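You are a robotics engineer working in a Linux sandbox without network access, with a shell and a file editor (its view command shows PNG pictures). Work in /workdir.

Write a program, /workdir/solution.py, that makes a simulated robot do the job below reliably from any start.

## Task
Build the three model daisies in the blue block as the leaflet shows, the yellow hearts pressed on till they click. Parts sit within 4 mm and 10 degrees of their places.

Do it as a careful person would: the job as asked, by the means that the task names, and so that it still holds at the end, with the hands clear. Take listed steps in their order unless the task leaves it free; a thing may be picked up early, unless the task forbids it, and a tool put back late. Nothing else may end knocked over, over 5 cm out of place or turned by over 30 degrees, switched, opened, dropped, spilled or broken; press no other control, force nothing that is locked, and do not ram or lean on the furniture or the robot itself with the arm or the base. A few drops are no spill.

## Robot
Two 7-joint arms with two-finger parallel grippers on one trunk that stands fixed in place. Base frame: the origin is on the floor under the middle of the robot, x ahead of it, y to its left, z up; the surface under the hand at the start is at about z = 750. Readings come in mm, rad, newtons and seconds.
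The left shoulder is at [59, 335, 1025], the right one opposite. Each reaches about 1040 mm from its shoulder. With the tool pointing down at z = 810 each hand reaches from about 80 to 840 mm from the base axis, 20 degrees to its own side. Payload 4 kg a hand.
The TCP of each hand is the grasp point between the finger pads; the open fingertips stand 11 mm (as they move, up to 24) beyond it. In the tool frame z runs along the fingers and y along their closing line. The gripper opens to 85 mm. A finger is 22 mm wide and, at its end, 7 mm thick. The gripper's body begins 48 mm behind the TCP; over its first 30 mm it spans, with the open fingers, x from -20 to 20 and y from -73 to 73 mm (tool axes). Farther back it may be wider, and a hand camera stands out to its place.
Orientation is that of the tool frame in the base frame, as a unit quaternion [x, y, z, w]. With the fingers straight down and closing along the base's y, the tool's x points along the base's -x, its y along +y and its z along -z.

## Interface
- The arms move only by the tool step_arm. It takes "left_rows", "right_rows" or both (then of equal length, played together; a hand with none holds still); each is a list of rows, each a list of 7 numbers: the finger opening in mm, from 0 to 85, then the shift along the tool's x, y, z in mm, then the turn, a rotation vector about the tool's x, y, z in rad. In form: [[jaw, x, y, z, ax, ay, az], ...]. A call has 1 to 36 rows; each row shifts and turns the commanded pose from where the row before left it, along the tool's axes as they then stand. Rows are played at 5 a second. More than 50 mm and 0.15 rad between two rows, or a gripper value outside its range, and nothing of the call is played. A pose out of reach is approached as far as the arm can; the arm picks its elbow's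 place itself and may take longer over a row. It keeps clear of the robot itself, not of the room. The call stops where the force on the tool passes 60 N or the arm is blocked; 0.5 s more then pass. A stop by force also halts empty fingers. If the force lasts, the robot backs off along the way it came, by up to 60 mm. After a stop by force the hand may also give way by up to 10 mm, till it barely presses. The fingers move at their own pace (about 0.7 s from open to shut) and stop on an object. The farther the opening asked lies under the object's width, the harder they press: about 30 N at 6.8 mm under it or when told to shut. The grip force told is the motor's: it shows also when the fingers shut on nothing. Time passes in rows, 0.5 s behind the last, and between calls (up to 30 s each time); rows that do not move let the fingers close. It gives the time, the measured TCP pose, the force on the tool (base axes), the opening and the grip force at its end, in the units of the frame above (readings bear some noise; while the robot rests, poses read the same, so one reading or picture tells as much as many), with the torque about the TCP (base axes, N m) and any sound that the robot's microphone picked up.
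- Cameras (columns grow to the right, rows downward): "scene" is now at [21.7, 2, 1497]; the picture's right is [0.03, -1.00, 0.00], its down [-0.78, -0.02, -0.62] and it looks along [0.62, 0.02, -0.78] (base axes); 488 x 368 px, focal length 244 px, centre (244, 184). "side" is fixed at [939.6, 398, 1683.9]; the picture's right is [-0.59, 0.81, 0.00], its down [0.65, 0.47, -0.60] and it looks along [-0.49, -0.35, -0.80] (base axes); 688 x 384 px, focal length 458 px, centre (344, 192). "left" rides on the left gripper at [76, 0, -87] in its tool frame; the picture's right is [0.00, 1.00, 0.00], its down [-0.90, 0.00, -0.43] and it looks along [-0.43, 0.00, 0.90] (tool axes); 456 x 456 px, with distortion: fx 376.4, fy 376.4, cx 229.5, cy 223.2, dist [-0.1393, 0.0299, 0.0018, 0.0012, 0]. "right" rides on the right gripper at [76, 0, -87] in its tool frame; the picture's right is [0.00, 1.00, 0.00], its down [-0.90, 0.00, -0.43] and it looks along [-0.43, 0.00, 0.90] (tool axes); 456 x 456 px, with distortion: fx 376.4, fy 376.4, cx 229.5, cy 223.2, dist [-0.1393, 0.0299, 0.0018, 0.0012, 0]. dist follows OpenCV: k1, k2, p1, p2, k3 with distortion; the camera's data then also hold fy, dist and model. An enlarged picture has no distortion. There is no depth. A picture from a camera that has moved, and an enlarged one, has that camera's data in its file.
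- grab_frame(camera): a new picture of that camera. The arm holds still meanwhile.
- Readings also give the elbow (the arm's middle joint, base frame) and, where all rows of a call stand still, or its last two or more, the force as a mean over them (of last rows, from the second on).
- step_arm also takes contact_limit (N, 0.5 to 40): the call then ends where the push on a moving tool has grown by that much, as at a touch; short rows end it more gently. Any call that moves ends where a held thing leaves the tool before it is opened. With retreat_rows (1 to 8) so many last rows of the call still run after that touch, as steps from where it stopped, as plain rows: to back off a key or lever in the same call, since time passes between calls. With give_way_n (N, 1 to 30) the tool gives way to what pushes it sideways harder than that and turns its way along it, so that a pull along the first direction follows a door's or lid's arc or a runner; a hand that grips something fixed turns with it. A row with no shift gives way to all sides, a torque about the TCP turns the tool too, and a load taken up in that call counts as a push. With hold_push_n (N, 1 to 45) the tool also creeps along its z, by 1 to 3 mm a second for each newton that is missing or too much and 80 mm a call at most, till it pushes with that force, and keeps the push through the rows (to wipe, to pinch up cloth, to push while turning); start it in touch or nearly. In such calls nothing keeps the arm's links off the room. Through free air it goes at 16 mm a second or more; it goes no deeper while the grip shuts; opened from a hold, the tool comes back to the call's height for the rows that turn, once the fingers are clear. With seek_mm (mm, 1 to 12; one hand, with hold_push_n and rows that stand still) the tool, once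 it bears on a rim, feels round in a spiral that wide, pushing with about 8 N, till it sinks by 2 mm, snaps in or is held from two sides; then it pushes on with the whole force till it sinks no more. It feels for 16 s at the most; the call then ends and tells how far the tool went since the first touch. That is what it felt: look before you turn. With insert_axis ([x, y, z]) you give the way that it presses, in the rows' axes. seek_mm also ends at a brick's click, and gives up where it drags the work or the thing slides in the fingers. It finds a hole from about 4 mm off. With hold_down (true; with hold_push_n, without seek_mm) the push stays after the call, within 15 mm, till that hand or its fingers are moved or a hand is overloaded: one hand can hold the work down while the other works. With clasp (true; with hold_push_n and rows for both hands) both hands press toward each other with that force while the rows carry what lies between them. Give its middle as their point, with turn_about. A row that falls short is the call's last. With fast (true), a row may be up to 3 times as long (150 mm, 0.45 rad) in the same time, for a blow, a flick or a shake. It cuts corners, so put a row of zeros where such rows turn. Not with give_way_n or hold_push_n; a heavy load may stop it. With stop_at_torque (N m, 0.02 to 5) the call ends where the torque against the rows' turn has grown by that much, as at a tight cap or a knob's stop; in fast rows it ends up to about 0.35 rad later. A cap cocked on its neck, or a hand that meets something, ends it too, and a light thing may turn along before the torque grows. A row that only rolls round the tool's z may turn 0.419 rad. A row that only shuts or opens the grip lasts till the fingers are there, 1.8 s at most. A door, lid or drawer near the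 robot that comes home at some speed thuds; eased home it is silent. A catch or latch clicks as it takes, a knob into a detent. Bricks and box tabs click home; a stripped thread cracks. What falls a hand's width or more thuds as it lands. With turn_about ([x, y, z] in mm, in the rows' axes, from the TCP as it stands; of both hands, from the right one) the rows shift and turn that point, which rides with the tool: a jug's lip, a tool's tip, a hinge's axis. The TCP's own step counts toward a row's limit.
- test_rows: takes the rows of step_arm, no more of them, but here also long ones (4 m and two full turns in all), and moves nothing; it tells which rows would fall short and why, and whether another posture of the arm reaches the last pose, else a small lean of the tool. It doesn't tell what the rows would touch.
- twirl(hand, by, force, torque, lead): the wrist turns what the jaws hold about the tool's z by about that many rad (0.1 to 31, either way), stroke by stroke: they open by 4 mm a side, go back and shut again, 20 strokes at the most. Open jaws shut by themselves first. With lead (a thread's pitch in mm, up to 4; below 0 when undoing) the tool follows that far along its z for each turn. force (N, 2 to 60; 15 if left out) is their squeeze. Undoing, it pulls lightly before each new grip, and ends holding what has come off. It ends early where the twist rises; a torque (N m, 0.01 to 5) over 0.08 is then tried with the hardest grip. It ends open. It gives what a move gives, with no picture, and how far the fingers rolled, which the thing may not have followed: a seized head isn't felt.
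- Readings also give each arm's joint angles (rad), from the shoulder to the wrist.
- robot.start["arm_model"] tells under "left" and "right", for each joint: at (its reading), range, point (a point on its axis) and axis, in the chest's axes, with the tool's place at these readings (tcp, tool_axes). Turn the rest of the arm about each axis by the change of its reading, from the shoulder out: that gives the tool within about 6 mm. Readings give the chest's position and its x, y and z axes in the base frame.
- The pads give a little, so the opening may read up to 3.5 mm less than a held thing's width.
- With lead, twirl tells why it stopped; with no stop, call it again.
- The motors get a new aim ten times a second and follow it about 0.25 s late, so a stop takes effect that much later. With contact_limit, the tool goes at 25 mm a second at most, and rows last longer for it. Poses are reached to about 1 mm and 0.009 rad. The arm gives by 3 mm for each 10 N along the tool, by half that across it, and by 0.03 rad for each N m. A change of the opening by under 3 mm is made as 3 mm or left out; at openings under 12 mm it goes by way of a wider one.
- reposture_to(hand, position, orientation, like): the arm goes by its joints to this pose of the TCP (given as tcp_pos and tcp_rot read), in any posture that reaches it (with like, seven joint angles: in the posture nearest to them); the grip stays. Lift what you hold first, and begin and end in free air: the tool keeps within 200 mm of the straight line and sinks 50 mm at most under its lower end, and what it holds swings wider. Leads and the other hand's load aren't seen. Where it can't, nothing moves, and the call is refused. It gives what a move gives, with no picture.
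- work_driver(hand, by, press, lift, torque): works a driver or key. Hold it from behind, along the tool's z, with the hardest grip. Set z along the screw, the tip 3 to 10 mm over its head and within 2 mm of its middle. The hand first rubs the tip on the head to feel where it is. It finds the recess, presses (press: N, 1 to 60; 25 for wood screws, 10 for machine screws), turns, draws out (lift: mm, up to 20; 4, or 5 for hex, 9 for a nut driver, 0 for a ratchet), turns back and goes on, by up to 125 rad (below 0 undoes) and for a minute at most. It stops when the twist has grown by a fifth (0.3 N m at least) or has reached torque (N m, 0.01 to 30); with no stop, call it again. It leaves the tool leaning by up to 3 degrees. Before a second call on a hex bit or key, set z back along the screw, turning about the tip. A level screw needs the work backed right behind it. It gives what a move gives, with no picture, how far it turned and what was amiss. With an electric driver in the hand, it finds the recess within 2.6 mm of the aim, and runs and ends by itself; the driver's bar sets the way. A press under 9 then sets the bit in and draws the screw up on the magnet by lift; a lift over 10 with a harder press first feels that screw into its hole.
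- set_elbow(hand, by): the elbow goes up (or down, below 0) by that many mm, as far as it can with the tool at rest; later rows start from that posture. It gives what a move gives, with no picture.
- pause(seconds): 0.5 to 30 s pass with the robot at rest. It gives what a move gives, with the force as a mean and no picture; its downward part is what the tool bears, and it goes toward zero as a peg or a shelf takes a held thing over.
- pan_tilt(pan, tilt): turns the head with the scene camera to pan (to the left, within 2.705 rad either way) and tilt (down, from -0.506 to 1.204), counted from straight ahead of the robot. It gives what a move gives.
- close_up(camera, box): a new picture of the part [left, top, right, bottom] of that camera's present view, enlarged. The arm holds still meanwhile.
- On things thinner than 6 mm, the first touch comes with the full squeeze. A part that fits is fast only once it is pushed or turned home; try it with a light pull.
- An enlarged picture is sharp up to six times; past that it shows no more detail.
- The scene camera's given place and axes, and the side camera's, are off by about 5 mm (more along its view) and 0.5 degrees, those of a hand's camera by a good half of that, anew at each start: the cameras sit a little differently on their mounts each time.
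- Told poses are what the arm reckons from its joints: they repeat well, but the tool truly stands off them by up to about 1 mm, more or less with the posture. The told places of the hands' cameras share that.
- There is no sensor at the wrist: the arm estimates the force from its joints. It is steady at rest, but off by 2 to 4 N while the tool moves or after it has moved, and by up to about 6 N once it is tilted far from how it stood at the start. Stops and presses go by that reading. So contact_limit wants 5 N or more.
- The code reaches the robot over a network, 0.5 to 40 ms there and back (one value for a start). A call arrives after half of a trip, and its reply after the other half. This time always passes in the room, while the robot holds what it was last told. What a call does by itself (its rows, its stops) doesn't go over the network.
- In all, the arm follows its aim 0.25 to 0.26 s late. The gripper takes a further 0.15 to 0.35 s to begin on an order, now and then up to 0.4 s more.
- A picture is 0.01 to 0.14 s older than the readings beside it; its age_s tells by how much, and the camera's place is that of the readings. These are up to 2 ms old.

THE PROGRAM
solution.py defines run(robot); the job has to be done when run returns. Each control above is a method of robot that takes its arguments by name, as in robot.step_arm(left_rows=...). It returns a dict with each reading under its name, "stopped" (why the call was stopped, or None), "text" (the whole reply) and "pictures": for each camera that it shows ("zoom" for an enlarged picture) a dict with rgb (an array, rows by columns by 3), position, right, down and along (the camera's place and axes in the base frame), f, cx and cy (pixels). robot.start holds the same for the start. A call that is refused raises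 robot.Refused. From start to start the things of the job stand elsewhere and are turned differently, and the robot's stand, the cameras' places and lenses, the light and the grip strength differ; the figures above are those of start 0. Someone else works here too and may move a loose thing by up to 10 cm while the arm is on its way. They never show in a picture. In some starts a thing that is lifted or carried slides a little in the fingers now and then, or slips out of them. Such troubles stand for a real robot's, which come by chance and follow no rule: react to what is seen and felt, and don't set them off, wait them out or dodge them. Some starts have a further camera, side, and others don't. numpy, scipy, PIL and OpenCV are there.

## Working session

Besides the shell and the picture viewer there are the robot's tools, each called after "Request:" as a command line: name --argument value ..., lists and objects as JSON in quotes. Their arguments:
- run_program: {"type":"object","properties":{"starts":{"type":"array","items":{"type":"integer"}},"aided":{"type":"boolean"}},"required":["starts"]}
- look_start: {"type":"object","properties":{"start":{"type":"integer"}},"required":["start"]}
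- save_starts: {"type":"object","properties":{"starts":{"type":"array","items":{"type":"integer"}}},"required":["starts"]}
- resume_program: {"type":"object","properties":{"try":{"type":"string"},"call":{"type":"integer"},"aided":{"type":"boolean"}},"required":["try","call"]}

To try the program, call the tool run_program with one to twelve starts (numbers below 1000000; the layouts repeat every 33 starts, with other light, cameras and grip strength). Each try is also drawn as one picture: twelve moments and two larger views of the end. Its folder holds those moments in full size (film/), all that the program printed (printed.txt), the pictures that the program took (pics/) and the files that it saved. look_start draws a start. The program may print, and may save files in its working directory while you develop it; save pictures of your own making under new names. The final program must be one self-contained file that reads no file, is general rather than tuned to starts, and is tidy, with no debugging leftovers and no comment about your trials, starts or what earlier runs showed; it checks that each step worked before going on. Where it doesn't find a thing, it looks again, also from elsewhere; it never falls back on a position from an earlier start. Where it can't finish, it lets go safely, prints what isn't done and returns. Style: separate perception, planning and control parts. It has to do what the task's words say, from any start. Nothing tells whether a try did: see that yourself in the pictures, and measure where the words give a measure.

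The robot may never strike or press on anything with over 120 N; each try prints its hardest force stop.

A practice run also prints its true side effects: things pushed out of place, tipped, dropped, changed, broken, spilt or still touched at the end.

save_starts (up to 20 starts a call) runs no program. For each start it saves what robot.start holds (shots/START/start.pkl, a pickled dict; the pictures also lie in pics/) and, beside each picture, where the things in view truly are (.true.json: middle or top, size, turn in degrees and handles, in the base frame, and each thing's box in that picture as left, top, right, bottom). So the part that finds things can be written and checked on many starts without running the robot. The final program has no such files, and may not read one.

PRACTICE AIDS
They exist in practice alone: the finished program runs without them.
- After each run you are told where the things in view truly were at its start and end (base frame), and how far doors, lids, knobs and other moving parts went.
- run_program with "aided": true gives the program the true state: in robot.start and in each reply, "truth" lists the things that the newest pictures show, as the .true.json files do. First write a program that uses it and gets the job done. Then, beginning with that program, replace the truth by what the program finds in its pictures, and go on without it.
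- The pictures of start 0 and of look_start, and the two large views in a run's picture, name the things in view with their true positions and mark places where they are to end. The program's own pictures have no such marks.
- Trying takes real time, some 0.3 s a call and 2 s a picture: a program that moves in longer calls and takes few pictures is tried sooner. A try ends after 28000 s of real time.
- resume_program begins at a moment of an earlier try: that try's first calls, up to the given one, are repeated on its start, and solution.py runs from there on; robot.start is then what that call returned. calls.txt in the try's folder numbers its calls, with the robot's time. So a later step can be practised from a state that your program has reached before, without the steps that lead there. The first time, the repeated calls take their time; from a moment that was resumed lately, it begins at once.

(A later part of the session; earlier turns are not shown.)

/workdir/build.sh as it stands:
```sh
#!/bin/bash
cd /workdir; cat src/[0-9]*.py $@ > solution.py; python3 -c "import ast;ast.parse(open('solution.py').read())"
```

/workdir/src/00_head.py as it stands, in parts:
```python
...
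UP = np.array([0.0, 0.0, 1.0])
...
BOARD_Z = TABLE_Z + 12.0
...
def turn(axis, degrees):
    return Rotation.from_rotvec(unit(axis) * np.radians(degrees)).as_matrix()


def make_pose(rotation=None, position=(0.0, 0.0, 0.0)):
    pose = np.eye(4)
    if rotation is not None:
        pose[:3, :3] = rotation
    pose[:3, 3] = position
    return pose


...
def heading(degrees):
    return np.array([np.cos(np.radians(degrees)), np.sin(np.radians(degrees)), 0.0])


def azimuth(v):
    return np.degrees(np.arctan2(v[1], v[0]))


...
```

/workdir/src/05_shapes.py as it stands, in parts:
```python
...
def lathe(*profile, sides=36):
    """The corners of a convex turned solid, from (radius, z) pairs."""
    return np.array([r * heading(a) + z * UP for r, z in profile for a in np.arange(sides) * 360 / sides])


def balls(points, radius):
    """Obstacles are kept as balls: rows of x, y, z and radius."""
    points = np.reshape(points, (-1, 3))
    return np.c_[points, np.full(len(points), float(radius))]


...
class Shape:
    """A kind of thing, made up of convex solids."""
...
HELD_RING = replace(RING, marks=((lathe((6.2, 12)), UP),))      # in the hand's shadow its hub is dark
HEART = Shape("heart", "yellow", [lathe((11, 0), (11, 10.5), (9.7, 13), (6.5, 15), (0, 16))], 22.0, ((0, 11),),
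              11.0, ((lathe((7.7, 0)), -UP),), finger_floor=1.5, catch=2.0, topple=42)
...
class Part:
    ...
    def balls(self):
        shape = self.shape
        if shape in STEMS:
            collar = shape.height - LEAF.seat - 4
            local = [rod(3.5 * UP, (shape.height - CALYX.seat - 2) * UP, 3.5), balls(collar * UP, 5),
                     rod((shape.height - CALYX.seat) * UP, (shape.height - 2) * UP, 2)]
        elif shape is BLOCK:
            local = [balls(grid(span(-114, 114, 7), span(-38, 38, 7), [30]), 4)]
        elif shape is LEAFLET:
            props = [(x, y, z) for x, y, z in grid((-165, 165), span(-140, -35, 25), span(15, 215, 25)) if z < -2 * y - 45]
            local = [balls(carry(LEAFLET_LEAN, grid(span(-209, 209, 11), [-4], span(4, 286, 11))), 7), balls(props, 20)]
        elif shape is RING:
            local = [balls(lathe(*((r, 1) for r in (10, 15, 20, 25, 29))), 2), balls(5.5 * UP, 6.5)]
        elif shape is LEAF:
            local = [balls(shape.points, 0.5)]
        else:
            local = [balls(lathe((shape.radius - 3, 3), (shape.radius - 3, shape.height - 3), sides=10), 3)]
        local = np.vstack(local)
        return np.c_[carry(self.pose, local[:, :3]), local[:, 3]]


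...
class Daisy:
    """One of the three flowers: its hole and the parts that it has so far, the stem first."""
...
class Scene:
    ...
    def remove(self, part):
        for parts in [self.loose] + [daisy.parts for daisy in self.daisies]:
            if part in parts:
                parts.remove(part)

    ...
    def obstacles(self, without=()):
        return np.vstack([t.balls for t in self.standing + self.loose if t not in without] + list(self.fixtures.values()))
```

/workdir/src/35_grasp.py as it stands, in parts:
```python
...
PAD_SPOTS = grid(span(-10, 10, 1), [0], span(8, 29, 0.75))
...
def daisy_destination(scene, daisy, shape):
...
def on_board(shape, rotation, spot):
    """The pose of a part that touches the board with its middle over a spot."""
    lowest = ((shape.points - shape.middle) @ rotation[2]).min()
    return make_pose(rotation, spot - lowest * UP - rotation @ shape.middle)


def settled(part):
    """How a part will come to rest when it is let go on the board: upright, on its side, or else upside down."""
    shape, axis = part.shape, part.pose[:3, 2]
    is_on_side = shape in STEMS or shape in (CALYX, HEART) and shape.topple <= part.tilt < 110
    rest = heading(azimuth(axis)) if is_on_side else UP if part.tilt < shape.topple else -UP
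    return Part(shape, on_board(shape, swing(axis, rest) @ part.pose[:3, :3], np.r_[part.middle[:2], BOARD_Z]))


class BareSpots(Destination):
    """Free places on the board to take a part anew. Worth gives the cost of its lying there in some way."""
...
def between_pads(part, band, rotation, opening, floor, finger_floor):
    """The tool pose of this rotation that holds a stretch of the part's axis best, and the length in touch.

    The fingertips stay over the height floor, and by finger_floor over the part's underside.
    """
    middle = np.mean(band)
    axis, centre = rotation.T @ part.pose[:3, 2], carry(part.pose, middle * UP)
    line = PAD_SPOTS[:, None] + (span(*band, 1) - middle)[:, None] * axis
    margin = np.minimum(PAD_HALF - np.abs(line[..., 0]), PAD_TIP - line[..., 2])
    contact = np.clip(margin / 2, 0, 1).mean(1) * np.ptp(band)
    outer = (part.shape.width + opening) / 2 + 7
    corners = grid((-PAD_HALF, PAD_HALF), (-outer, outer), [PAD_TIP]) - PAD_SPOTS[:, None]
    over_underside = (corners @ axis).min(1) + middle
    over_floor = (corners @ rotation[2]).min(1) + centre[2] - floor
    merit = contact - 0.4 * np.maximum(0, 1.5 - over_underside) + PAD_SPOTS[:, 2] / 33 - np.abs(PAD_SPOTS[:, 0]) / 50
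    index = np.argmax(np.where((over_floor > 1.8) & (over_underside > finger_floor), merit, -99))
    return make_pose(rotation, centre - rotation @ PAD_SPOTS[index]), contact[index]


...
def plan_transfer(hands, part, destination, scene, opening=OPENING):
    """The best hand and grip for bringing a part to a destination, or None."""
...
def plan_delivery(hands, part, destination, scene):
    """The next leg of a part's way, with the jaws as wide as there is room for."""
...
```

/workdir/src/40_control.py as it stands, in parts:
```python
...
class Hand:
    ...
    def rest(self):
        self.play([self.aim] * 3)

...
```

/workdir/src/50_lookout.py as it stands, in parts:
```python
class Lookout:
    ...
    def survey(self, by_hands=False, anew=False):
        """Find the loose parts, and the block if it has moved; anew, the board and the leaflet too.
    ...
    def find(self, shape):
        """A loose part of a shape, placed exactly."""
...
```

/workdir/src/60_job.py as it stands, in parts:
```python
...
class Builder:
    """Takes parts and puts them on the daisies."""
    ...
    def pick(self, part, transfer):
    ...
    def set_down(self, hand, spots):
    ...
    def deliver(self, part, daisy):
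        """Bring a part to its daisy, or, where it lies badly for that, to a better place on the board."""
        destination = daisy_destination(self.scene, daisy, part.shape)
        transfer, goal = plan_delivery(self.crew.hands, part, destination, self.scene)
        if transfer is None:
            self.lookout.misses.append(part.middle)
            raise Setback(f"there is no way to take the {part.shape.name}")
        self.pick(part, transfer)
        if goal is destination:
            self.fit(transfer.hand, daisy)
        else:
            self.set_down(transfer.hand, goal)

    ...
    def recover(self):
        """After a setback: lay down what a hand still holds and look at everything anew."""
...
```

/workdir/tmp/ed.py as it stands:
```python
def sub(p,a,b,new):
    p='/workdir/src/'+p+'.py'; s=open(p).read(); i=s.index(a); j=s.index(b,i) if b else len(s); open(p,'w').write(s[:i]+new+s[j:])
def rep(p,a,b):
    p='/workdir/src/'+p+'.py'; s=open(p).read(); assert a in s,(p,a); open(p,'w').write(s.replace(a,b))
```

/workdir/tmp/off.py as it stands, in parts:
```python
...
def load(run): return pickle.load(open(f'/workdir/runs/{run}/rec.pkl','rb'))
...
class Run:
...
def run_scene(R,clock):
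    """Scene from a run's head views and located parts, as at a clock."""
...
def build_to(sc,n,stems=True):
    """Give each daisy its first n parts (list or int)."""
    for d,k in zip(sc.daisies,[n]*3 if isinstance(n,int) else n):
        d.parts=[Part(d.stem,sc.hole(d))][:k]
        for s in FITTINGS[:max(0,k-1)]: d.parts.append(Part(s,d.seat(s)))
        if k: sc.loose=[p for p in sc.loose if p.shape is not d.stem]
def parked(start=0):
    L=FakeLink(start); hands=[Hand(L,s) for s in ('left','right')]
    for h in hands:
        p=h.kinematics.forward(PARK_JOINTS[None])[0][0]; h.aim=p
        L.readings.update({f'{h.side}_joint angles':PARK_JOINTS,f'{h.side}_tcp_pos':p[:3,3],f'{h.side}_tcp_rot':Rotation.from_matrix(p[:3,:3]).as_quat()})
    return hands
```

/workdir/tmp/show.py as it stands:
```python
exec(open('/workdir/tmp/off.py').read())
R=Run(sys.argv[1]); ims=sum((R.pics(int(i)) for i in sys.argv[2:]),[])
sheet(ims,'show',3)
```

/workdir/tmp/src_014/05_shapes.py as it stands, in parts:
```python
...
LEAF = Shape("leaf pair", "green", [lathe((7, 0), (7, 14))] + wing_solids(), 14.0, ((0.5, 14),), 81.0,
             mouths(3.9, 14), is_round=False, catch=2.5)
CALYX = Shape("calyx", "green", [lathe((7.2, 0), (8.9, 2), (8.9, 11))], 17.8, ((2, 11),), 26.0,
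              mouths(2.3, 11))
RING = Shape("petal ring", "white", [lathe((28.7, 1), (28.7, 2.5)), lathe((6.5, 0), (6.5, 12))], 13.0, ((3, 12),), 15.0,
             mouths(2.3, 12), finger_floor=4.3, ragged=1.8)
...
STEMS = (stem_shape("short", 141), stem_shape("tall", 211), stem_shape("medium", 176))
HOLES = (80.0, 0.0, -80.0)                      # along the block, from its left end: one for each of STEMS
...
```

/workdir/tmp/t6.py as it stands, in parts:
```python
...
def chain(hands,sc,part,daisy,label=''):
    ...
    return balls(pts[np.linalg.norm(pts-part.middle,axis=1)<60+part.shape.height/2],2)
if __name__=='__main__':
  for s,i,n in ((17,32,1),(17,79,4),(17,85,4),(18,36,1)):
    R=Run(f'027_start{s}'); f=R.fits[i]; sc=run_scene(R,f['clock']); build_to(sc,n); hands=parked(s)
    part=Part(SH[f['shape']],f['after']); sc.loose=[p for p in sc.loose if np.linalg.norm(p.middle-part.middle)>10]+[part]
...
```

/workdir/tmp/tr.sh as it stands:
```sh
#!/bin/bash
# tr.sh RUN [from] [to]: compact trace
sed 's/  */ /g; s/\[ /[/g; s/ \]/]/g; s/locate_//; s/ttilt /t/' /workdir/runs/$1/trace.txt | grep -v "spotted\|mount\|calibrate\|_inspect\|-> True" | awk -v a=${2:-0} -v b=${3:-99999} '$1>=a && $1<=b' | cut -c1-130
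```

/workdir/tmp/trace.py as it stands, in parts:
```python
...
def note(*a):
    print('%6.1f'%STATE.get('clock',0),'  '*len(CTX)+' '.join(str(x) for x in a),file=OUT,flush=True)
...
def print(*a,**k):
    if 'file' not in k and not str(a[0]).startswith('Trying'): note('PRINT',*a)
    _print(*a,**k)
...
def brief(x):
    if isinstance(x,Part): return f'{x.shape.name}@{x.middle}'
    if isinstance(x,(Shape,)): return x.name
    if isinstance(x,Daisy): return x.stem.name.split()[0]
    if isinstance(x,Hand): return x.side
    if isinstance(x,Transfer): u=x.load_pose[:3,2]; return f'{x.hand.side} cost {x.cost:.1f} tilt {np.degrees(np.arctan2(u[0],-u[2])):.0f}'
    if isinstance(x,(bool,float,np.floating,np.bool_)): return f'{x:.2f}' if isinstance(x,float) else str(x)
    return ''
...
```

```bash
cd /workdir && cat > tmp/e1.py <<'EOF'
exec(open('/workdir/tmp/ed.py').read())
rep('35_grasp','''    index = np.argmax(np.where((over_floor > 1.8) & (over_underside > finger_floor), merit, -99))
    return make_pose(rotation, centre - rotation @ PAD_SPOTS[index]), contact[index]
''','''    is_clear = (over_floor > 1.8) & (over_underside > finger_floor)
    index = np.argmax(np.where(is_clear, merit, -99))
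    return make_pose(rotation, centre - rotation @ PAD_SPOTS[index]), contact[index] * is_clear[index]
''')
rep('05_shapes','''HEART = Shape(''','''UPTURNED_RING = replace(RING, width=57.0, bands=((-6, 9),), finger_floor=-np.inf, is_soft=False)     # held by its rim
HEART = Shape(''')
rep('05_shapes','''        elif shape is RING:
            local = [balls(lathe(''','''        elif shape in (RING, UPTURNED_RING):
            local = [balls(lathe(''')
rep('35_grasp','''    rest = heading(azimuth(axis)) if is_on_side else UP if part.tilt < shape.topple else -UP
''','''    rest = heading(azimuth(axis)) if is_on_side else UP if part.tilt < shape.topple else -UP
    shape = RING if shape is UPTURNED_RING and rest[2] > 0 else shape
''')
rep('60_job','''        destination = daisy_destination(self.scene, daisy, part.shape)
        transfer, goal = plan_delivery(''','''        destination = daisy_destination(self.scene, daisy, part.shape)
        if part.shape is RING and part.tilt > 90:
            part.shape = UPTURNED_RING
        transfer, goal = plan_delivery(''')
EOF
python3 tmp/e1.py
cat > tmp/t7.py <<'EOF'
exec(open('/workdir/tmp/t6.py').read().replace("__name__=='__main__'","False"))
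from multiprocessing import Pool
s=1; R=Run(f'027_start{s}'); base=run_scene(R,30); hands=parked(s)
def one(k):
    rng=np.random.default_rng(k); sc=copy.copy(base); sc.daisies=[Daisy(a,b) for a,b in zip(STEMS,HOLES)]; sc.fixtures=dict(base.fixtures)
    shape=[UPTURNED_RING,UPTURNED_RING,LEAF,STEMS[k%3]][k%4]; build_to(sc,{0:3,1:3,2:1,3:0}[k%4])
    if shape in STEMS: sc.loose=[p for p in sc.loose if p.shape is not shape]
    while True:
        R0=turn(UP,rng.uniform(0,360))@turn((0,1,0),[180,160,180,90][k%4])
        part=Part(shape,on_board(shape,R0,np.array([rng.uniform(380,640),rng.uniform(-300,300),BOARD_Z]))); m=part.middle
        ob=sc.obstacles(); b=part.balls
        if np.linalg.norm(ob[:,None,:2]-b[None,::3,:2],axis=2).min()>15: break
    sc.loose=sc.loose+[part]
    return chain(hands,sc,part,sc.daisies[k%3],f'{k} {shape.name} t{part.tilt:.0f} {m[:2].round()}')
with Pool(2) as p:
    for r in p.imap(one,range(int(sys.argv[1]),int(sys.argv[2]))): print(r,flush=True)
EOF
OMP_NUM_THREADS=1 OPENBLAS_NUM_THREADS=1 timeout 560 python3 tmp/t7.py 0 24
```

```text
0 petal ring t180 [389. 138.] l op15.0 c22.4 tilt135 gap16.4 tip4.8 -> r op15.0 c3.7 tilt33 gap36.8 tip4.7 (13s)
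1 petal ring t160 [ 627. -214.] l op15.0 c16.4 tilt110 gap11.3 tip3.1 -> r op15.0 c2.2 tilt33 gap36.8 tip4.7 (7s)
2 leaf pair t180 [ 394. -135.] l op15.0 c22.1 tilt135 gap16.3 tip2.1 wings135 -> r op15.0 c1.6 tilt33 gap34.7 tip2.0 wings147 (8s)
3 short stem t90 [442. 181.] l op15.0 c7.1 tilt-45 gap1.6 tip1.9 (4s)
4 petal ring t180 [425. 223.] l op15.0 c21.3 tilt135 gap26.8 tip4.8 -> r op15.0 c2.2 tilt33 gap36.8 tip4.7 (6s)
5 petal ring t160 [394. -70.] r op15.0 c20.2 tilt110 gap19.8 tip2.2 -> r op15.0 c2.2 tilt33 gap11.9 tip4.7 (9s)
6 leaf pair t180 [393. 210.] l op15.0 c22.2 tilt135 gap18.8 tip2.1 wings135 -> l op15.0 c1.7 tilt33 gap36.2 tip2.0 wings147 (12s)
7 tall stem t90 [458. 224.] l op15.0 c4.5 tilt-45 gap21.2 tip1.9 (0s)
8 petal ring t180 [430. 188.] l op15.0 c21.4 tilt135 gap18.9 tip4.8 -> r op15.0 c2.1 tilt33 gap36.8 tip4.7 (7s)
9 petal ring t160 [ 506. -261.] r op15.0 c22.2 tilt110 gap5.4 tip2.2 -> r op15.0 c3.4 tilt33 gap11.9 tip4.7 (13s)
10 leaf pair t180 [418. 147.] r op15.0 c23.0 tilt135 gap31.3 tip2.1 wings45 -> r op15.0 c1.7 tilt33 gap25.8 tip2.0 wings147 (6s)
11 medium stem t90 [418. 257.] l op15.0 c5.7 tilt-45 gap19.0 tip1.9 (0s)
12 petal ring t180 [410. 238.] l op15.0 c22.5 tilt135 gap26.8 tip4.8 -> r op15.0 c3.2 tilt33 gap36.8 tip4.7 (12s)
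13 petal ring t160 [400. 268.] l op15.0 c17.1 tilt110 gap37.1 tip3.1 -> r op15.0 c2.2 tilt33 gap36.8 tip4.7 (7s)
14 leaf pair t180 [423. 194.] l op15.0 c22.1 tilt135 gap13.9 tip2.1 wings135 -> r op15.0 c1.6 tilt33 gap34.7 tip2.0 wings147 (8s)
15 short stem t90 [583. 206.] l op15.0 c12.1 tilt76 gap4.8 tip1.8 -> l op15.0 c4.5 tilt-45 gap15.1 tip1.9 (4s)
16 petal ring t180 [ 492. -244.] l op15.0 c21.5 tilt135 gap16.7 tip4.8 -> r op15.0 c2.2 tilt33 gap36.8 tip4.7 (7s)
17 petal ring t160 [551.  96.] r op15.0 c23.4 tilt122 gap7.9 tip6.0 -> r op15.0 c2.2 tilt33 gap11.9 tip4.7 (7s)
18 leaf pair t180 [414. -75.] r op15.0 c25.9 tilt135 gap6.2 tip2.1 wings45 -> l op15.0 c3.4 tilt33 gap27.4 tip2.0 wings33 (9s)
19 tall stem t90 [ 621. -136.] r op15.0 c12.2 tilt90 gap9.1 tip4.0 -> l op15.0 c5.0 tilt-55 gap17.7 tip1.9 (4s)
20 petal ring t180 [403. -19.] l op15.0 c21.5 tilt135 gap11.2 tip4.8 -> r op15.0 c2.1 tilt33 gap36.8 tip4.7 (6s)
21 petal ring t160 [538. 126.] l op15.0 c21.7 tilt110 gap2.7 tip2.2 -> r op15.0 c3.7 tilt33 gap36.8 tip4.7 (12s)
22 leaf pair t180 [ 432. -247.] r op15.0 c23.4 tilt135 gap6.6 tip2.1 wings45 -> r op15.0 c1.7 tilt33 gap25.8 tip2.0 wings147 (5s)
23 medium stem t90 [437. 130.] l op5.5 c10.0 tilt-55 gap2.0 tip1.9 (4s)
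```

```bash
cd /workdir && ls shots | tr '\n' ' '; cat > tmp/dev5.py <<'EOF'

# dev: upset some parts first (by start), then do the job
_prepare=Builder.prepare
def prepare(self):
    _prepare(self); sc=self.scene
    here=np.array(self.link.robot.start['left_tcp_pos'])
    which=[s for s in (8,10,12) if np.abs(np.array(pickle.load(open(f'/workdir/shots/{s}/start.pkl','rb'))['left_tcp_pos'])-here).max()<1 and np.abs(np.array(pickle.load(open(f'/workdir/shots/{s}/start.pkl','rb'))['right_tcp_pos'])-self.link.robot.start['right_tcp_pos']).max()<1]
    for shape in {8:[RING,LEAF],10:[STEMS[0],CALYX,LEAF],12:[RING,STEMS[1],RING]}.get(which[0] if which else None,[]):
      try:
        part=self.lookout.find(shape)
        if shape is RING: part.shape=UPTURNED_RING
        later=copy.copy(sc); later.loose=[p for p in sc.loose if p is not part]
        spots=BareSpots(later,part.shape,lambda p:0.0 if p.tilt>170 or shape in STEMS else np.inf)
        tr=plan_transfer(self.crew.hands,part,spots,sc); note('UPSET',shape.name,tr and brief(tr))
        if tr:
            if shape is RING: sc.loose.remove(part); sc.loose.append(part)
            self.pick(part,tr); self.set_down(tr.hand,spots)
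      except Setback: self.recover()
    self.lookout.survey(); note('UPSET DONE',[(t['name'][6:10],t['centre'],t['tilt']) for t in STATE['truth'] if t['tilt']>30])
Builder.prepare=prepare
EOF
python3 - <<'EOF'
import pickle
for s in (8,10,12,15,17,18,19,0):
    S=pickle.load(open(f'/workdir/shots/{s}/start.pkl','rb')); print(s,S['left_tcp_pos'],S['right_tcp_pos'])
EOF
./build.sh tmp/trace.py tmp/dev5.py
```

```text
0 1 10 11 12 13 14 15 16 17 18 19 2 3 4 5 6 7 8 9 8 [508.9, 192.1, 1020.3] [519.2, -161.4, 1034.5]
10 [432.4, 158.5, 1059.6] [477.3, -259.4, 1055.4]
12 [417.8, 192.7, 1085.9] [480.2, -253.8, 1050.1]
15 [498.1, 217.2, 1056.3] [420.1, -186.1, 1100.3]
17 [515.2, 535.5, 1041.6] [376.3, -4.1, 1072.4]
18 [490.5, 391.0, 1026.7] [373.9, -42.0, 1051.9]
19 [441.7, 127.6, 1087.8] [403.8, -219.7, 1120.0]
0 [480.7, 253.5, 1021.0] [430.5, -161.7, 1092.7]
```

Request:
run_program --starts '[8,10,12,15,17,18,19]' --aided true

```text
start 8: the program ran to its end; ended at 1255 s after 681 calls; force stops 0; side effects: none; picture: runs/028_start8/film.png
truly, at the start (base frame, mm): stoneware flower block middle [495.0, 20.0, 779.0], turned -90.0 degrees; short daisy stem middle [304.0, -13.0, 778.0], turned 0.0 degrees; daisy leaf pair middle [263.0, 248.0, 769.0], turned -146.0 degrees; daisy calyx middle [549.0, 339.0, 768.0], turned 91.0 degrees; daisy petal ring middle [292.0, -143.0, 768.0], turned -26.0 degrees; tall daisy stem middle [394.0, 22.0, 778.0], turned 0.0 degrees; daisy leaf pair middle [420.0, 346.0, 769.0], turned -33.0 degrees; daisy calyx middle [447.0, 205.0, 768.0], turned 38.0 degrees; daisy petal ring middle [410.0, -165.0, 768.0], turned -90.0 degrees; medium daisy stem middle [349.0, 4.0, 778.0], turned 0.0 degrees; daisy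 leaf pair middle [523.0, 275.0, 769.0], turned 84.0 degrees; daisy calyx middle [341.0, 138.0, 768.0], turned 156.0 degrees; daisy petal ring middle [519.0, -184.0, 768.0], turned 26.0 degrees; daisy heart middle [360.0, -312.0, 770.0], turned -20.0 degrees; daisy heart middle [466.0, -273.0, 770.0], turned -123.0 degrees; daisy heart middle [435.0, -316.0, 770.0], turned -4.0 degrees
truly, at the end (base frame, mm): stoneware flower block middle [495.0, 20.0, 779.0], turned -90.0 degrees; short daisy stem middle [495.0, 100.0, 839.0], turned 89.0 degrees; daisy leaf pair middle [495.0, -60.0, 870.0], turned -90.0 degrees; daisy calyx middle [495.0, 100.0, 889.0], turned 7.0 degrees; daisy petal ring middle [495.0, -60.0, 935.0], turned 130.0 degrees; tall daisy stem middle [495.0, 21.0, 874.0], turned 30.0 degrees; daisy leaf pair middle [495.0, 20.0, 905.0], turned 90.0 degrees; daisy calyx middle [495.0, -60.0, 924.0], turned 170.0 degrees; daisy petal ring middle [495.0, 100.0, 900.0], turned -36.0 degrees; medium daisy stem middle [495.0, -60.0, 856.0], turned 60.0 degrees; daisy leaf pair middle [495.0, 100.0, 835.0], turned -91.0 degrees; daisy calyx middle [495.0, 20.0, 959.0], turned -1.0 degrees; daisy petal ring middle [495.0, 21.0, 970.0], turned 13.0 degrees; daisy heart middle [495.0, 21.0, 976.0], turned 42.0 degrees; daisy heart middle [495.0, -60.0, 941.0], turned -141.0 degrees; daisy heart middle [495.0, 100.0, 906.0], turned 14.0 degrees
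Trying again: the petal ring isn't in the left hand
All three daisies are built.

start 10: the program ran to its end; ended at 1365 s after 695 calls; force stops 0; side effects: none; picture: runs/028_start10/film.png
truly, at the start (base frame, mm): stoneware flower block middle [595.0, -30.0, 779.0], turned -90.0 degrees; short daisy stem middle [404.0, -63.0, 778.0], turned 0.0 degrees; daisy leaf pair middle [384.0, 289.0, 769.0], turned -172.0 degrees; daisy calyx middle [391.0, 139.0, 768.0], turned -47.0 degrees; daisy petal ring middle [380.0, -192.0, 768.0], turned -146.0 degrees; tall daisy stem middle [494.0, -28.0, 778.0], turned 0.0 degrees; daisy leaf pair middle [568.0, 346.0, 763.0], turned -125.0 degrees; daisy calyx middle [520.0, 130.0, 768.0], turned 88.0 degrees; daisy petal ring middle [519.0, -224.0, 768.0], turned 77.0 degrees; medium daisy stem middle [449.0, -46.0, 778.0], turned 0.0 degrees; daisy leaf pair middle [572.0, 283.0, 769.0], turned 175.0 degrees; daisy calyx middle [373.0, 215.0, 768.0], turned -13.0 degrees; daisy petal ring middle [666.0, -304.0, 768.0], turned -87.0 degrees; daisy heart middle [448.0, -378.0, 770.0], turned 159.0 degrees; daisy heart middle [433.0, -285.0, 770.0], turned 50.0 degrees; daisy heart middle [564.0, -340.0, 770.0], turned 29.0 degrees
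truly, at the end (base frame, mm): stoneware flower block middle [595.0, -30.0, 779.0], turned -90.0 degrees; short daisy stem middle [595.0, 50.0, 839.0], turned -111.0 degrees; daisy leaf pair middle [595.0, 50.0, 835.0], turned -89.0 degrees; daisy calyx middle [595.0, -29.0, 959.0], turned 148.0 degrees; daisy petal ring middle [595.0, 50.0, 900.0], turned -74.0 degrees; tall daisy stem middle [595.0, -29.0, 874.0], turned 143.0 degrees; daisy leaf pair middle [596.0, -109.0, 870.0], turned -90.0 degrees; daisy calyx middle [595.0, 50.0, 889.0], turned 88.0 degrees; daisy petal ring middle [595.0, -29.0, 970.0], turned 24.0 degrees; medium daisy stem middle [595.0, -109.0, 856.0], turned 7.0 degrees; daisy leaf pair middle [595.0, -29.0, 905.0], turned 88.0 degrees; daisy calyx middle [595.0, -109.0, 924.0], turned 139.0 degrees; daisy petal ring middle [595.0, -109.0, 935.0], turned -174.0 degrees; daisy heart middle [595.0, -109.0, 941.0], turned -40.0 degrees; daisy heart middle [595.0, -29.0, 976.0], turned 107.0 degrees; daisy heart middle [595.0, 50.0, 906.0], turned -9.0 degrees
All three daisies are built.

start 12: the program ran to its end; ended at 1434 s after 746 calls; force stops 0; side effects: none; picture: runs/028_start12/film.png
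truly, at the start (base frame, mm): stoneware flower block middle [445.0, 20.0, 779.0], turned -90.0 degrees; short daisy stem middle [254.0, -13.0, 778.0], turned 0.0 degrees; daisy leaf pair middle [259.0, 141.0, 769.0], turned 50.0 degrees; daisy calyx middle [451.0, 166.0, 768.0], turned 45.0 degrees; daisy petal ring middle [306.0, -332.0, 768.0], turned 153.0 degrees; tall daisy stem middle [344.0, 22.0, 778.0], turned 0.0 degrees; daisy leaf pair middle [287.0, 225.0, 769.0], turned -96.0 degrees; daisy calyx middle [383.0, 266.0, 768.0], turned 35.0 degrees; daisy petal ring middle [215.0, -292.0, 768.0], turned 12.0 degrees; medium daisy stem middle [299.0, 4.0, 778.0], turned 0.0 degrees; daisy leaf pair middle [328.0, 208.0, 769.0], turned 83.0 degrees; daisy calyx middle [229.0, 203.0, 768.0], turned -58.0 degrees; daisy petal ring middle [455.0, -165.0, 768.0], turned -90.0 degrees; daisy heart middle [295.0, -195.0, 770.0], turned -134.0 degrees; daisy heart middle [215.0, -165.0, 770.0], turned 90.0 degrees; daisy heart middle [252.0, -111.0, 770.0], turned 167.0 degrees
truly, at the end (base frame, mm): stoneware flower block middle [445.0, 20.0, 779.0], turned -90.0 degrees; short daisy stem middle [445.0, 101.0, 839.0], turned 121.0 degrees; daisy leaf pair middle [445.0, 20.0, 905.0], turned 90.0 degrees; daisy calyx middle [445.0, 100.0, 889.0], turned 6.0 degrees; daisy petal ring middle [445.0, 100.0, 900.0], turned 55.0 degrees; tall daisy stem middle [445.0, 20.0, 874.0], turned 46.0 degrees; daisy leaf pair middle [445.0, -60.0, 870.0], turned -90.0 degrees; daisy calyx middle [445.0, -60.0, 924.0], turned 180.0 degrees; daisy petal ring middle [445.0, 20.0, 970.0], turned 156.0 degrees; medium daisy stem middle [445.0, -60.0, 856.0], turned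 60.0 degrees; daisy leaf pair middle [445.0, 101.0, 835.0], turned -91.0 degrees; daisy calyx middle [445.0, 20.0, 959.0], turned 145.0 degrees; daisy petal ring middle [446.0, -60.0, 935.0], turned -98.0 degrees; daisy heart middle [445.0, 100.0, 906.0], turned -97.0 degrees; daisy heart middle [445.0, -60.0, 941.0], turned -19.0 degrees; daisy heart middle [445.0, 20.0, 976.0], turned -109.0 degrees
Trying again: the petal ring isn't in the left hand
All three daisies are built.

start 15: the program ran to its end; ended at 1225 s after 611 calls; force stops 0; side effects: none; picture: runs/028_start15/film.png
truly, at the start (base frame, mm): stoneware flower block middle [595.0, 20.0, 779.0], turned -90.0 degrees; short daisy stem middle [404.0, -13.0, 778.0], turned 0.0 degrees; daisy leaf pair middle [386.0, 383.0, 764.0], turned -55.0 degrees; daisy calyx middle [420.0, 111.0, 768.0], turned 170.0 degrees; daisy petal ring middle [397.0, -339.0, 766.0], turned 80.0 degrees; tall daisy stem middle [494.0, 22.0, 778.0], turned 0.0 degrees; daisy leaf pair middle [372.0, 273.0, 769.0], turned -75.0 degrees; daisy calyx middle [375.0, 126.0, 768.0], turned -63.0 degrees; daisy petal ring middle [501.0, -337.0, 766.0], turned 111.0 degrees; medium daisy stem middle [449.0, 4.0, 778.0], turned 0.0 degrees; daisy leaf pair middle [595.0, 400.0, 757.0], turned -154.0 degrees; daisy calyx middle [604.0, 281.0, 768.0], turned -139.0 degrees; daisy petal ring middle [659.0, -294.0, 768.0], turned -92.0 degrees; daisy heart middle [510.0, -123.0, 770.0], turned -159.0 degrees; daisy heart middle [365.0, -112.0, 770.0], turned -57.0 degrees; daisy heart middle [476.0, -219.0, 770.0], turned 6.0 degrees
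truly, at the end (base frame, mm): stoneware flower block middle [595.0, 20.0, 779.0], turned -90.0 degrees; short daisy stem middle [595.0, 100.0, 839.0], turned 44.0 degrees; daisy leaf pair middle [595.0, 20.0, 905.0], turned -88.0 degrees; daisy calyx middle [595.0, -60.0, 924.0], turned -110.0 degrees; daisy petal ring middle [595.0, -60.0, 935.0], turned -9.0 degrees; tall daisy stem middle [595.0, 20.0, 874.0], turned 32.0 degrees; daisy leaf pair middle [595.0, -60.0, 870.0], turned -89.0 degrees; daisy calyx middle [595.0, 21.0, 959.0], turned 98.0 degrees; daisy petal ring middle [595.0, 20.0, 970.0], turned 24.0 degrees; medium daisy stem middle [595.0, -60.0, 856.0], turned 46.0 degrees; daisy leaf pair middle [595.0, 100.0, 835.0], turned -90.0 degrees; daisy calyx middle [595.0, 100.0, 889.0], turned 142.0 degrees; daisy petal ring middle [595.0, 100.0, 900.0], turned -173.0 degrees; daisy heart middle [595.0, -60.0, 941.0], turned 170.0 degrees; daisy heart middle [595.0, 20.0, 976.0], turned -155.0 degrees; daisy heart middle [595.0, 100.0, 906.0], turned 38.0 degrees
Trying again: the right hand stopped in row 5 (right hand): the held thing left the tool; the commanded pose is now the measured one
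All three daisies are built.

start 17: the program ran to its end; ended at 1335 s after 667 calls; force stops 0; side effects: none; picture: runs/028_start17/film.png
truly, at the start (base frame, mm): stoneware flower block middle [600.0, 101.0, 779.0], turned 93.0 degrees; short daisy stem middle [404.0, 87.0, 778.0], turned 0.0 degrees; daisy leaf pair middle [509.0, 406.0, 769.0], turned -128.0 degrees; daisy calyx middle [376.0, 210.0, 768.0], turned -4.0 degrees; daisy petal ring middle [387.0, -90.0, 768.0], turned 58.0 degrees; tall daisy stem middle [494.0, 122.0, 778.0], turned 0.0 degrees; daisy leaf pair middle [529.0, 483.0, 757.0], turned 170.0 degrees; daisy calyx middle [364.0, 388.0, 768.0], turned -6.0 degrees; daisy petal ring middle [491.0, -228.0, 768.0], turned 74.0 degrees; medium daisy stem middle [449.0, 104.0, 778.0], turned 0.0 degrees; daisy leaf pair middle [414.0, 307.0, 769.0], turned 73.0 degrees; daisy calyx middle [637.0, 455.0, 768.0], turned -164.0 degrees; daisy petal ring middle [679.0, -140.0, 768.0], turned 73.0 degrees; daisy heart middle [343.0, 22.0, 758.0], turned -154.0 degrees; daisy heart middle [472.0, -9.0, 770.0], turned -177.0 degrees; daisy heart middle [343.0, -20.0, 758.0], turned 165.0 degrees
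truly, at the end (base frame, mm): stoneware flower block middle [600.0, 101.0, 779.0], turned 93.0 degrees; short daisy stem middle [595.0, 181.0, 839.0], turned -42.0 degrees; daisy leaf pair middle [604.0, 21.0, 870.0], turned -87.0 degrees; daisy calyx middle [600.0, 101.0, 959.0], turned -128.0 degrees; daisy petal ring middle [595.0, 181.0, 900.0], turned 116.0 degrees; tall daisy stem middle [600.0, 101.0, 874.0], turned 3.0 degrees; daisy leaf pair middle [600.0, 101.0, 905.0], turned -86.0 degrees; daisy calyx middle [604.0, 21.0, 924.0], turned -143.0 degrees; daisy petal ring middle [600.0, 101.0, 970.0], turned -179.0 degrees; medium daisy stem middle [604.0, 21.0, 856.0], turned -11.0 degrees; daisy leaf pair middle [596.0, 181.0, 835.0], turned 94.0 degrees; daisy calyx middle [596.0, 181.0, 889.0], turned -124.0 degrees; daisy petal ring middle [604.0, 21.0, 935.0], turned 36.0 degrees; daisy heart middle [600.0, 101.0, 976.0], turned 77.0 degrees; daisy heart middle [595.0, 181.0, 906.0], turned 79.0 degrees; daisy heart middle [604.0, 21.0, 941.0], turned 16.0 degrees
Trying again: there is no way to take the heart
All three daisies are built.

start 18: the program ran to its end; ended at 1303 s after 683 calls; force stops 0; side effects: none; picture: runs/028_start18/film.png
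truly, at the start (base frame, mm): stoneware flower block middle [530.0, 61.0, 779.0], turned -83.0 degrees; short daisy stem middle [354.0, 37.0, 778.0], turned 0.0 degrees; daisy leaf pair middle [311.0, 227.0, 769.0], turned -92.0 degrees; daisy calyx middle [413.0, 212.0, 768.0], turned -118.0 degrees; daisy petal ring middle [327.0, -128.0, 768.0], turned -31.0 degrees; tall daisy stem middle [444.0, 72.0, 778.0], turned 0.0 degrees; daisy leaf pair middle [567.0, 443.0, 757.0], turned 3.0 degrees; daisy calyx middle [592.0, 214.0, 768.0], turned 101.0 degrees; daisy petal ring middle [460.0, -128.0, 768.0], turned -179.0 degrees; medium daisy stem middle [399.0, 54.0, 778.0], turned 0.0 degrees; daisy leaf pair middle [549.0, 348.0, 769.0], turned -69.0 degrees; daisy calyx middle [322.0, 356.0, 768.0], turned 20.0 degrees; daisy petal ring middle [560.0, -151.0, 768.0], turned 67.0 degrees; daisy heart middle [289.0, 0.0, 760.0], turned 85.0 degrees; daisy heart middle [450.0, -275.0, 770.0], turned 166.0 degrees; daisy heart middle [319.0, -240.0, 770.0], turned -176.0 degrees
truly, at the end (base frame, mm): stoneware flower block middle [530.0, 61.0, 779.0], turned -83.0 degrees; short daisy stem middle [520.0, 140.0, 839.0], turned 54.0 degrees; daisy leaf pair middle [540.0, -19.0, 870.0], turned -83.0 degrees; daisy calyx middle [530.0, 61.0, 959.0], turned -11.0 degrees; daisy petal ring middle [530.0, 61.0, 970.0], turned 99.0 degrees; tall daisy stem middle [530.0, 61.0, 874.0], turned 30.0 degrees; daisy leaf pair middle [530.0, 61.0, 905.0], turned 97.0 degrees; daisy calyx middle [520.0, 141.0, 889.0], turned -100.0 degrees; daisy petal ring middle [540.0, -18.0, 935.0], turned 172.0 degrees; medium daisy stem middle [540.0, -18.0, 856.0], turned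 66.0 degrees; daisy leaf pair middle [520.0, 140.0, 835.0], turned -82.0 degrees; daisy calyx middle [540.0, -18.0, 924.0], turned -166.0 degrees; daisy petal ring middle [520.0, 141.0, 900.0], turned -73.0 degrees; daisy heart middle [530.0, 61.0, 976.0], turned 35.0 degrees; daisy heart middle [520.0, 140.0, 906.0], turned -138.0 degrees; daisy heart middle [540.0, -18.0, 941.0], turned 118.0 degrees
All three daisies are built.

start 19: the program ran to its end; ended at 1393 s after 690 calls; force stops 0; side effects: none; picture: runs/028_start19/film.png
truly, at the start (base frame, mm): stoneware flower block middle [645.0, -30.0, 779.0], turned -90.0 degrees; short daisy stem middle [454.0, -63.0, 778.0], turned 0.0 degrees; daisy leaf pair middle [426.0, 255.0, 769.0], turned 126.0 degrees; daisy calyx middle [445.0, 84.0, 768.0], turned -118.0 degrees; daisy petal ring middle [448.0, -196.0, 768.0], turned 103.0 degrees; tall daisy stem middle [544.0, -28.0, 778.0], turned 0.0 degrees; daisy leaf pair middle [556.0, 318.0, 769.0], turned -37.0 degrees; daisy calyx middle [497.0, 143.0, 768.0], turned 20.0 degrees; daisy petal ring middle [560.0, -215.0, 768.0], turned -90.0 degrees; medium daisy stem middle [499.0, -46.0, 778.0], turned 0.0 degrees; daisy leaf pair middle [651.0, 297.0, 769.0], turned -76.0 degrees; daisy calyx middle [584.0, 113.0, 768.0], turned -91.0 degrees; daisy petal ring middle [655.0, -215.0, 768.0], turned -90.0 degrees; daisy heart middle [624.0, -365.0, 770.0], turned -79.0 degrees; daisy heart middle [445.0, -406.0, 761.0], turned -17.0 degrees; daisy heart middle [453.0, -327.0, 770.0], turned 96.0 degrees
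truly, at the end (base frame, mm): stoneware flower block middle [645.0, -30.0, 779.0], turned -90.0 degrees; short daisy stem middle [645.0, 50.0, 839.0], turned -48.0 degrees; daisy leaf pair middle [645.0, -110.0, 870.0], turned 90.0 degrees; daisy calyx middle [646.0, -30.0, 959.0], turned 119.0 degrees; daisy petal ring middle [645.0, -30.0, 970.0], turned -157.0 degrees; tall daisy stem middle [645.0, -30.0, 874.0], turned 14.0 degrees; daisy leaf pair middle [645.0, 50.0, 835.0], turned 88.0 degrees; daisy calyx middle [645.0, -110.0, 924.0], turned 115.0 degrees; daisy petal ring middle [645.0, -110.0, 935.0], turned -104.0 degrees; medium daisy stem middle [645.0, -110.0, 856.0], turned 0.0 degrees; daisy leaf pair middle [645.0, -30.0, 905.0], turned -89.0 degrees; daisy calyx middle [645.0, 50.0, 889.0], turned -61.0 degrees; daisy petal ring middle [645.0, 50.0, 900.0], turned -172.0 degrees; daisy heart middle [645.0, 50.0, 906.0], turned -87.0 degrees; daisy heart middle [645.0, -30.0, 976.0], turned -174.0 degrees; daisy heart middle [645.0, -110.0, 941.0], turned -110.0 degrees
Trying again: the right hand stopped in row 3 (right hand): the held thing left the tool; the commanded pose is now the measured one
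All three daisies are built.
```

```bash
cd /workdir; cp -r src tmp/src_028; for s in 8 10 12 15 17 18 19; do echo "== $s"; tmp/tr.sh 028_start$s | grep "UPSET\|SETBACK\|PARK\|TEXT\|NONE\|-> False\|is_loose\|set_down" | grep -v "snap'\]\|has no view" | sed 's/(.*hand): the held thing left.*/ LEFT/' | cut -c1-125; done
```

```text
== 8
 54.3 UPSET petal ring left cost 16.7 tilt 42
 77.7 SETBACK the fingers missed the petal ring
 93.9 UPSET leaf pair left cost 14.2 tilt 42
 111.8 set_down left 
 130.1 UPSET DONE [('dais', [304.0, -13.0, 778.0], 90), ('aisy', [394.0, 22.0, 778.0], 90), ('leaf', [395.0, 297.0, 769.0], 1
 382.5 set_down right 
 430.6 set_down left 
 522.0 part s 0.15 0.16 NONE [45]
 828.9 SETBACK the petal ring isn't in the left hand
 900.4 part s 0.27 0.31 NONE [87]
== 10
 53.8 UPSET short stem left cost 5.3 tilt 62
 72.5 set_down left 
 88.7 UPSET calyx None
 96.5 UPSET leaf pair right cost 14.4 tilt 52
 116.0 set_down right 
 135.2 UPSET DONE [('dais', [483.0, 208.0, 768.0], 93), ('aisy', [494.0, -28.0, 778.0], 90), (' dai', [449.0, -46.0, 778.0], 
 334.9 set_down right 
 510.0 part s 0.15 0.16 NONE [44]
== 12
 48.0 UPSET petal ring right cost 16.6 tilt 42
 64.3 SETBACK the fingers missed the petal ring
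 82.8 UPSET tall stem left cost 5.6 tilt 62
 95.7 set_down left 
 125.7 UPSET petal ring left cost 17.1 tilt 42
 151.6 SETBACK the fingers missed the petal ring
 165.2 UPSET DONE [('dais', [254.0, -13.0, 778.0], 90), ('aisy', [354.0, -240.0, 768.0], 89), (' dai', [299.0, 4.0, 778.0], 9
 449.6 set_down right 
 503.4 set_down left 
 831.9 TEXT ['stopped in row 3  LEFT
 966.1 TEXT ['stopped in row 3  LEFT
 968.9 TEXT ['stopped in row 5  LEFT
 976.4 SETBACK the petal ring isn't in the left hand
1006.7 fitted s 0.57 0.58 NONE [90]
1017.0 fitted s 0.57 0.59 NONE [91]
1025.3 fitted s 0.46 0.50 NONE [92]
1025.3 is_loose petal ring 
== 15
 43.0 UPSET DONE [('dais', [404.0, -13.0, 778.0], 90), ('aisy', [494.0, 22.0, 778.0], 90), (' dai', [449.0, 4.0, 778.0], 90)]
 301.2 TEXT ['stopped in row 5  LEFT
 301.2 SETBACK the right hand stopped in row 5  LEFT
 303.3 SETBACK the leaf pair isn't in the right hand
 327.9 fitted s 0.08 0.06 0.06 NONE [29]
 340.6 fitted s 0.06 0.07 0.07 NONE [30]
 345.3 fitted s 0.09 0.09 0.10 NONE [31]
 385.5 set_down left 
 798.4 TEXT ['stopped in row 3  LEFT
== 17
 47.3 UPSET DONE [('dais', [404.0, 87.0, 778.0], 90), ('aisy', [494.0, 122.0, 778.0], 90), (' dai', [449.0, 104.0, 778.0], 90
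 249.8 set_down left 
 896.3 SETBACK there is no way to take the heart
== 18
 50.5 UPSET DONE [('dais', [354.0, 37.0, 778.0], 90), ('aisy', [444.0, 72.0, 778.0], 90), (' dai', [399.0, 54.0, 778.0], 90),
 186.8 -> False
 247.5 set_down left 
 340.4 set_down right 
 389.6 set_down left 
 708.1 TEXT ['stopped in row 3  LEFT
== 19
 47.5 UPSET DONE [('dais', [454.0, -63.0, 778.0], 90), ('aisy', [544.0, -28.0, 778.0], 90), (' dai', [499.0, -46.0, 778.0], 9
 325.3 set_down left 
 686.9 TEXT ['stopped in row 3  LEFT
 749.1 TEXT ['stopped in row 3  LEFT
 810.1 TEXT ['stopped in row 3  LEFT
1000.8 TEXT ['stopped in row 3  LEFT
1000.8 SETBACK the right hand stopped in row 3  LEFT
1002.5 SETBACK the heart isn't in the right hand
1036.7 set_down right 
1089.8 set_down right 
```

```bash
cd /workdir && tmp/tr.sh 028_start12 955 1110 | cut -c1-118; echo; tmp/tr.sh 028_start8 815 832 | cut -c1-118;  tmp/tr.sh 028_start17 885 925 | cut -c1-118; python3 tmp/show.py 028_start12 89 90 91 92
```

```text
 960.0 relocate s 1.03 d [1.7 -0.1 0.] turn 0.0 tilt 0.0 | err [0.2 0. -0.] t0 [86]
 966.1 TEXT ['stopped in row 3 (left hand): the held thing left the tool; the commanded pose is now the measured one']
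 967.7 width 11.6 2.8
 968.9 TEXT ['stopped in row 5 (left hand): the held thing left the tool; the commanded pose is now the measured one']
 969.8 load s 0.51 d [1.1 3.2 0.3] turn 0.4 tilt 0.4 | err [1. 3.2 46.1] t0 [87]
 974.8 load s 0.14 d [-0.7 0.3 0.1] turn 0.1 tilt 2.0 | err [-59.5 77.5 62.4] t0 [88]
 976.4 SETBACK the petal ring isn't in the left hand
 976.4 recover 
 976.4 survey 
1000.5 fitted s 0.58 0.62 d [3.2 2.9 8.3] turn 5.9 tilt 5.1 | err [-4.4 79.5 43.7] t0 [89]
1006.7 fitted s 0.57 0.58 NONE [90]
1017.0 fitted s 0.57 0.59 NONE [91]
1025.3 fitted s 0.46 0.50 NONE [92]
1025.3 is_loose petal ring 
1025.3 survey False 
1043.8 part s 1.01 1.06 d [3.1 -1.2 0.] turn 154.3 tilt 0.0 | err [-0.9 -0.2 0.] t0 [93]
1053.4 fitted s 0.90 0.90 d [-3.2 -2.8 -1.7] turn 1.3 tilt 2.1 | err [-1.3 -0.3 -1.7] t2 [94]
1062.1 part s 1.07 1.06 d [2.9 -1.7 0.] turn 129.5 tilt 0.0 | err [-1.1 -0.7 0.] t0 [95]
1062.1 deliver petal ring@[213.9 -293.7 768.] tall #550
1062.1 pick petal ring@[213.9 -293.7 768.] left cost 2.3 tilt 33 
1070.8 relocate s 1.06 d [1.7 0.4 0.] turn 0.0 tilt 0.0 | err [0.6 -0.4 0.] t0 [96]
1076.2 width 11.6 2.8
1077.9 load s 0.88 d [-0.5 -0.1 -0.] turn 0.1 tilt 0.2 | err [-0.8 0.1 -0.] t0 [97]
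1083.2 load s 0.95 d [-0.2 0.2 -0.] turn 0.2 tilt 1.4 | err [0.9 -0.1 0.6] t2 [98]
1083.2 stem s 0.94 d [1.9 0.2 0.1] turn 0.6 tilt 1.5 [99]
1090.2 feel free off [-0.2 0.5 -0.2] F [-0.7 0.1 1.1]
1090.2 load s 0.99 d [-0.1 -0. 0.] turn 0.1 tilt 1.1 | err [0.6 0.2 -1.2] t2 [100]
1101.3 fitted s 0.87 0.87 d [-0.9 0.2 -0.9] turn 2.1 tilt 3.3 | err [0.2 1. -0.5] t2 [101]

 819.7 relocate s 1.02 d [-0. 0.1 0.] turn 0.0 tilt 0.0 | err [0.5 -0.1 -0.] t0 [78]
 825.1 width 11.9 1.5
 827.3 load s 0.27 d [2.2 2.3 0.3] turn 0.3 tilt 0.4 | err [1.7 2.7 45.4] t0 [79]
 828.9 SETBACK the petal ring isn't in the left hand
 828.9 recover 
 828.9 survey 
 885.8 TEXT ['heard: snap']
 885.8 push [1.6 -0.2 8.4] F [0.7 0.1 12.6]
 896.3 part s 0.80 0.94 d [4.7 -2.1 -12.] turn 165.1 tilt 0.0 | err [-1. 0.1 0.] t0 [86]
 896.3 deliver heart@[342. 22.1 758.] medium #463
 896.3 SETBACK there is no way to take the heart
 896.3 recover 
 896.3 survey 
 921.4 part s 0.93 0.94 d [5.4 -2.2 -12.] turn 122.3 tilt 0.0 | err [-0.6 0.7 0.] t0 [87]
 921.4 deliver heart@[342.4 -19.3 758.] medium #476
 921.4 pick heart@[342.4 -19.3 758.] right cost 4.4 tilt 33 
```

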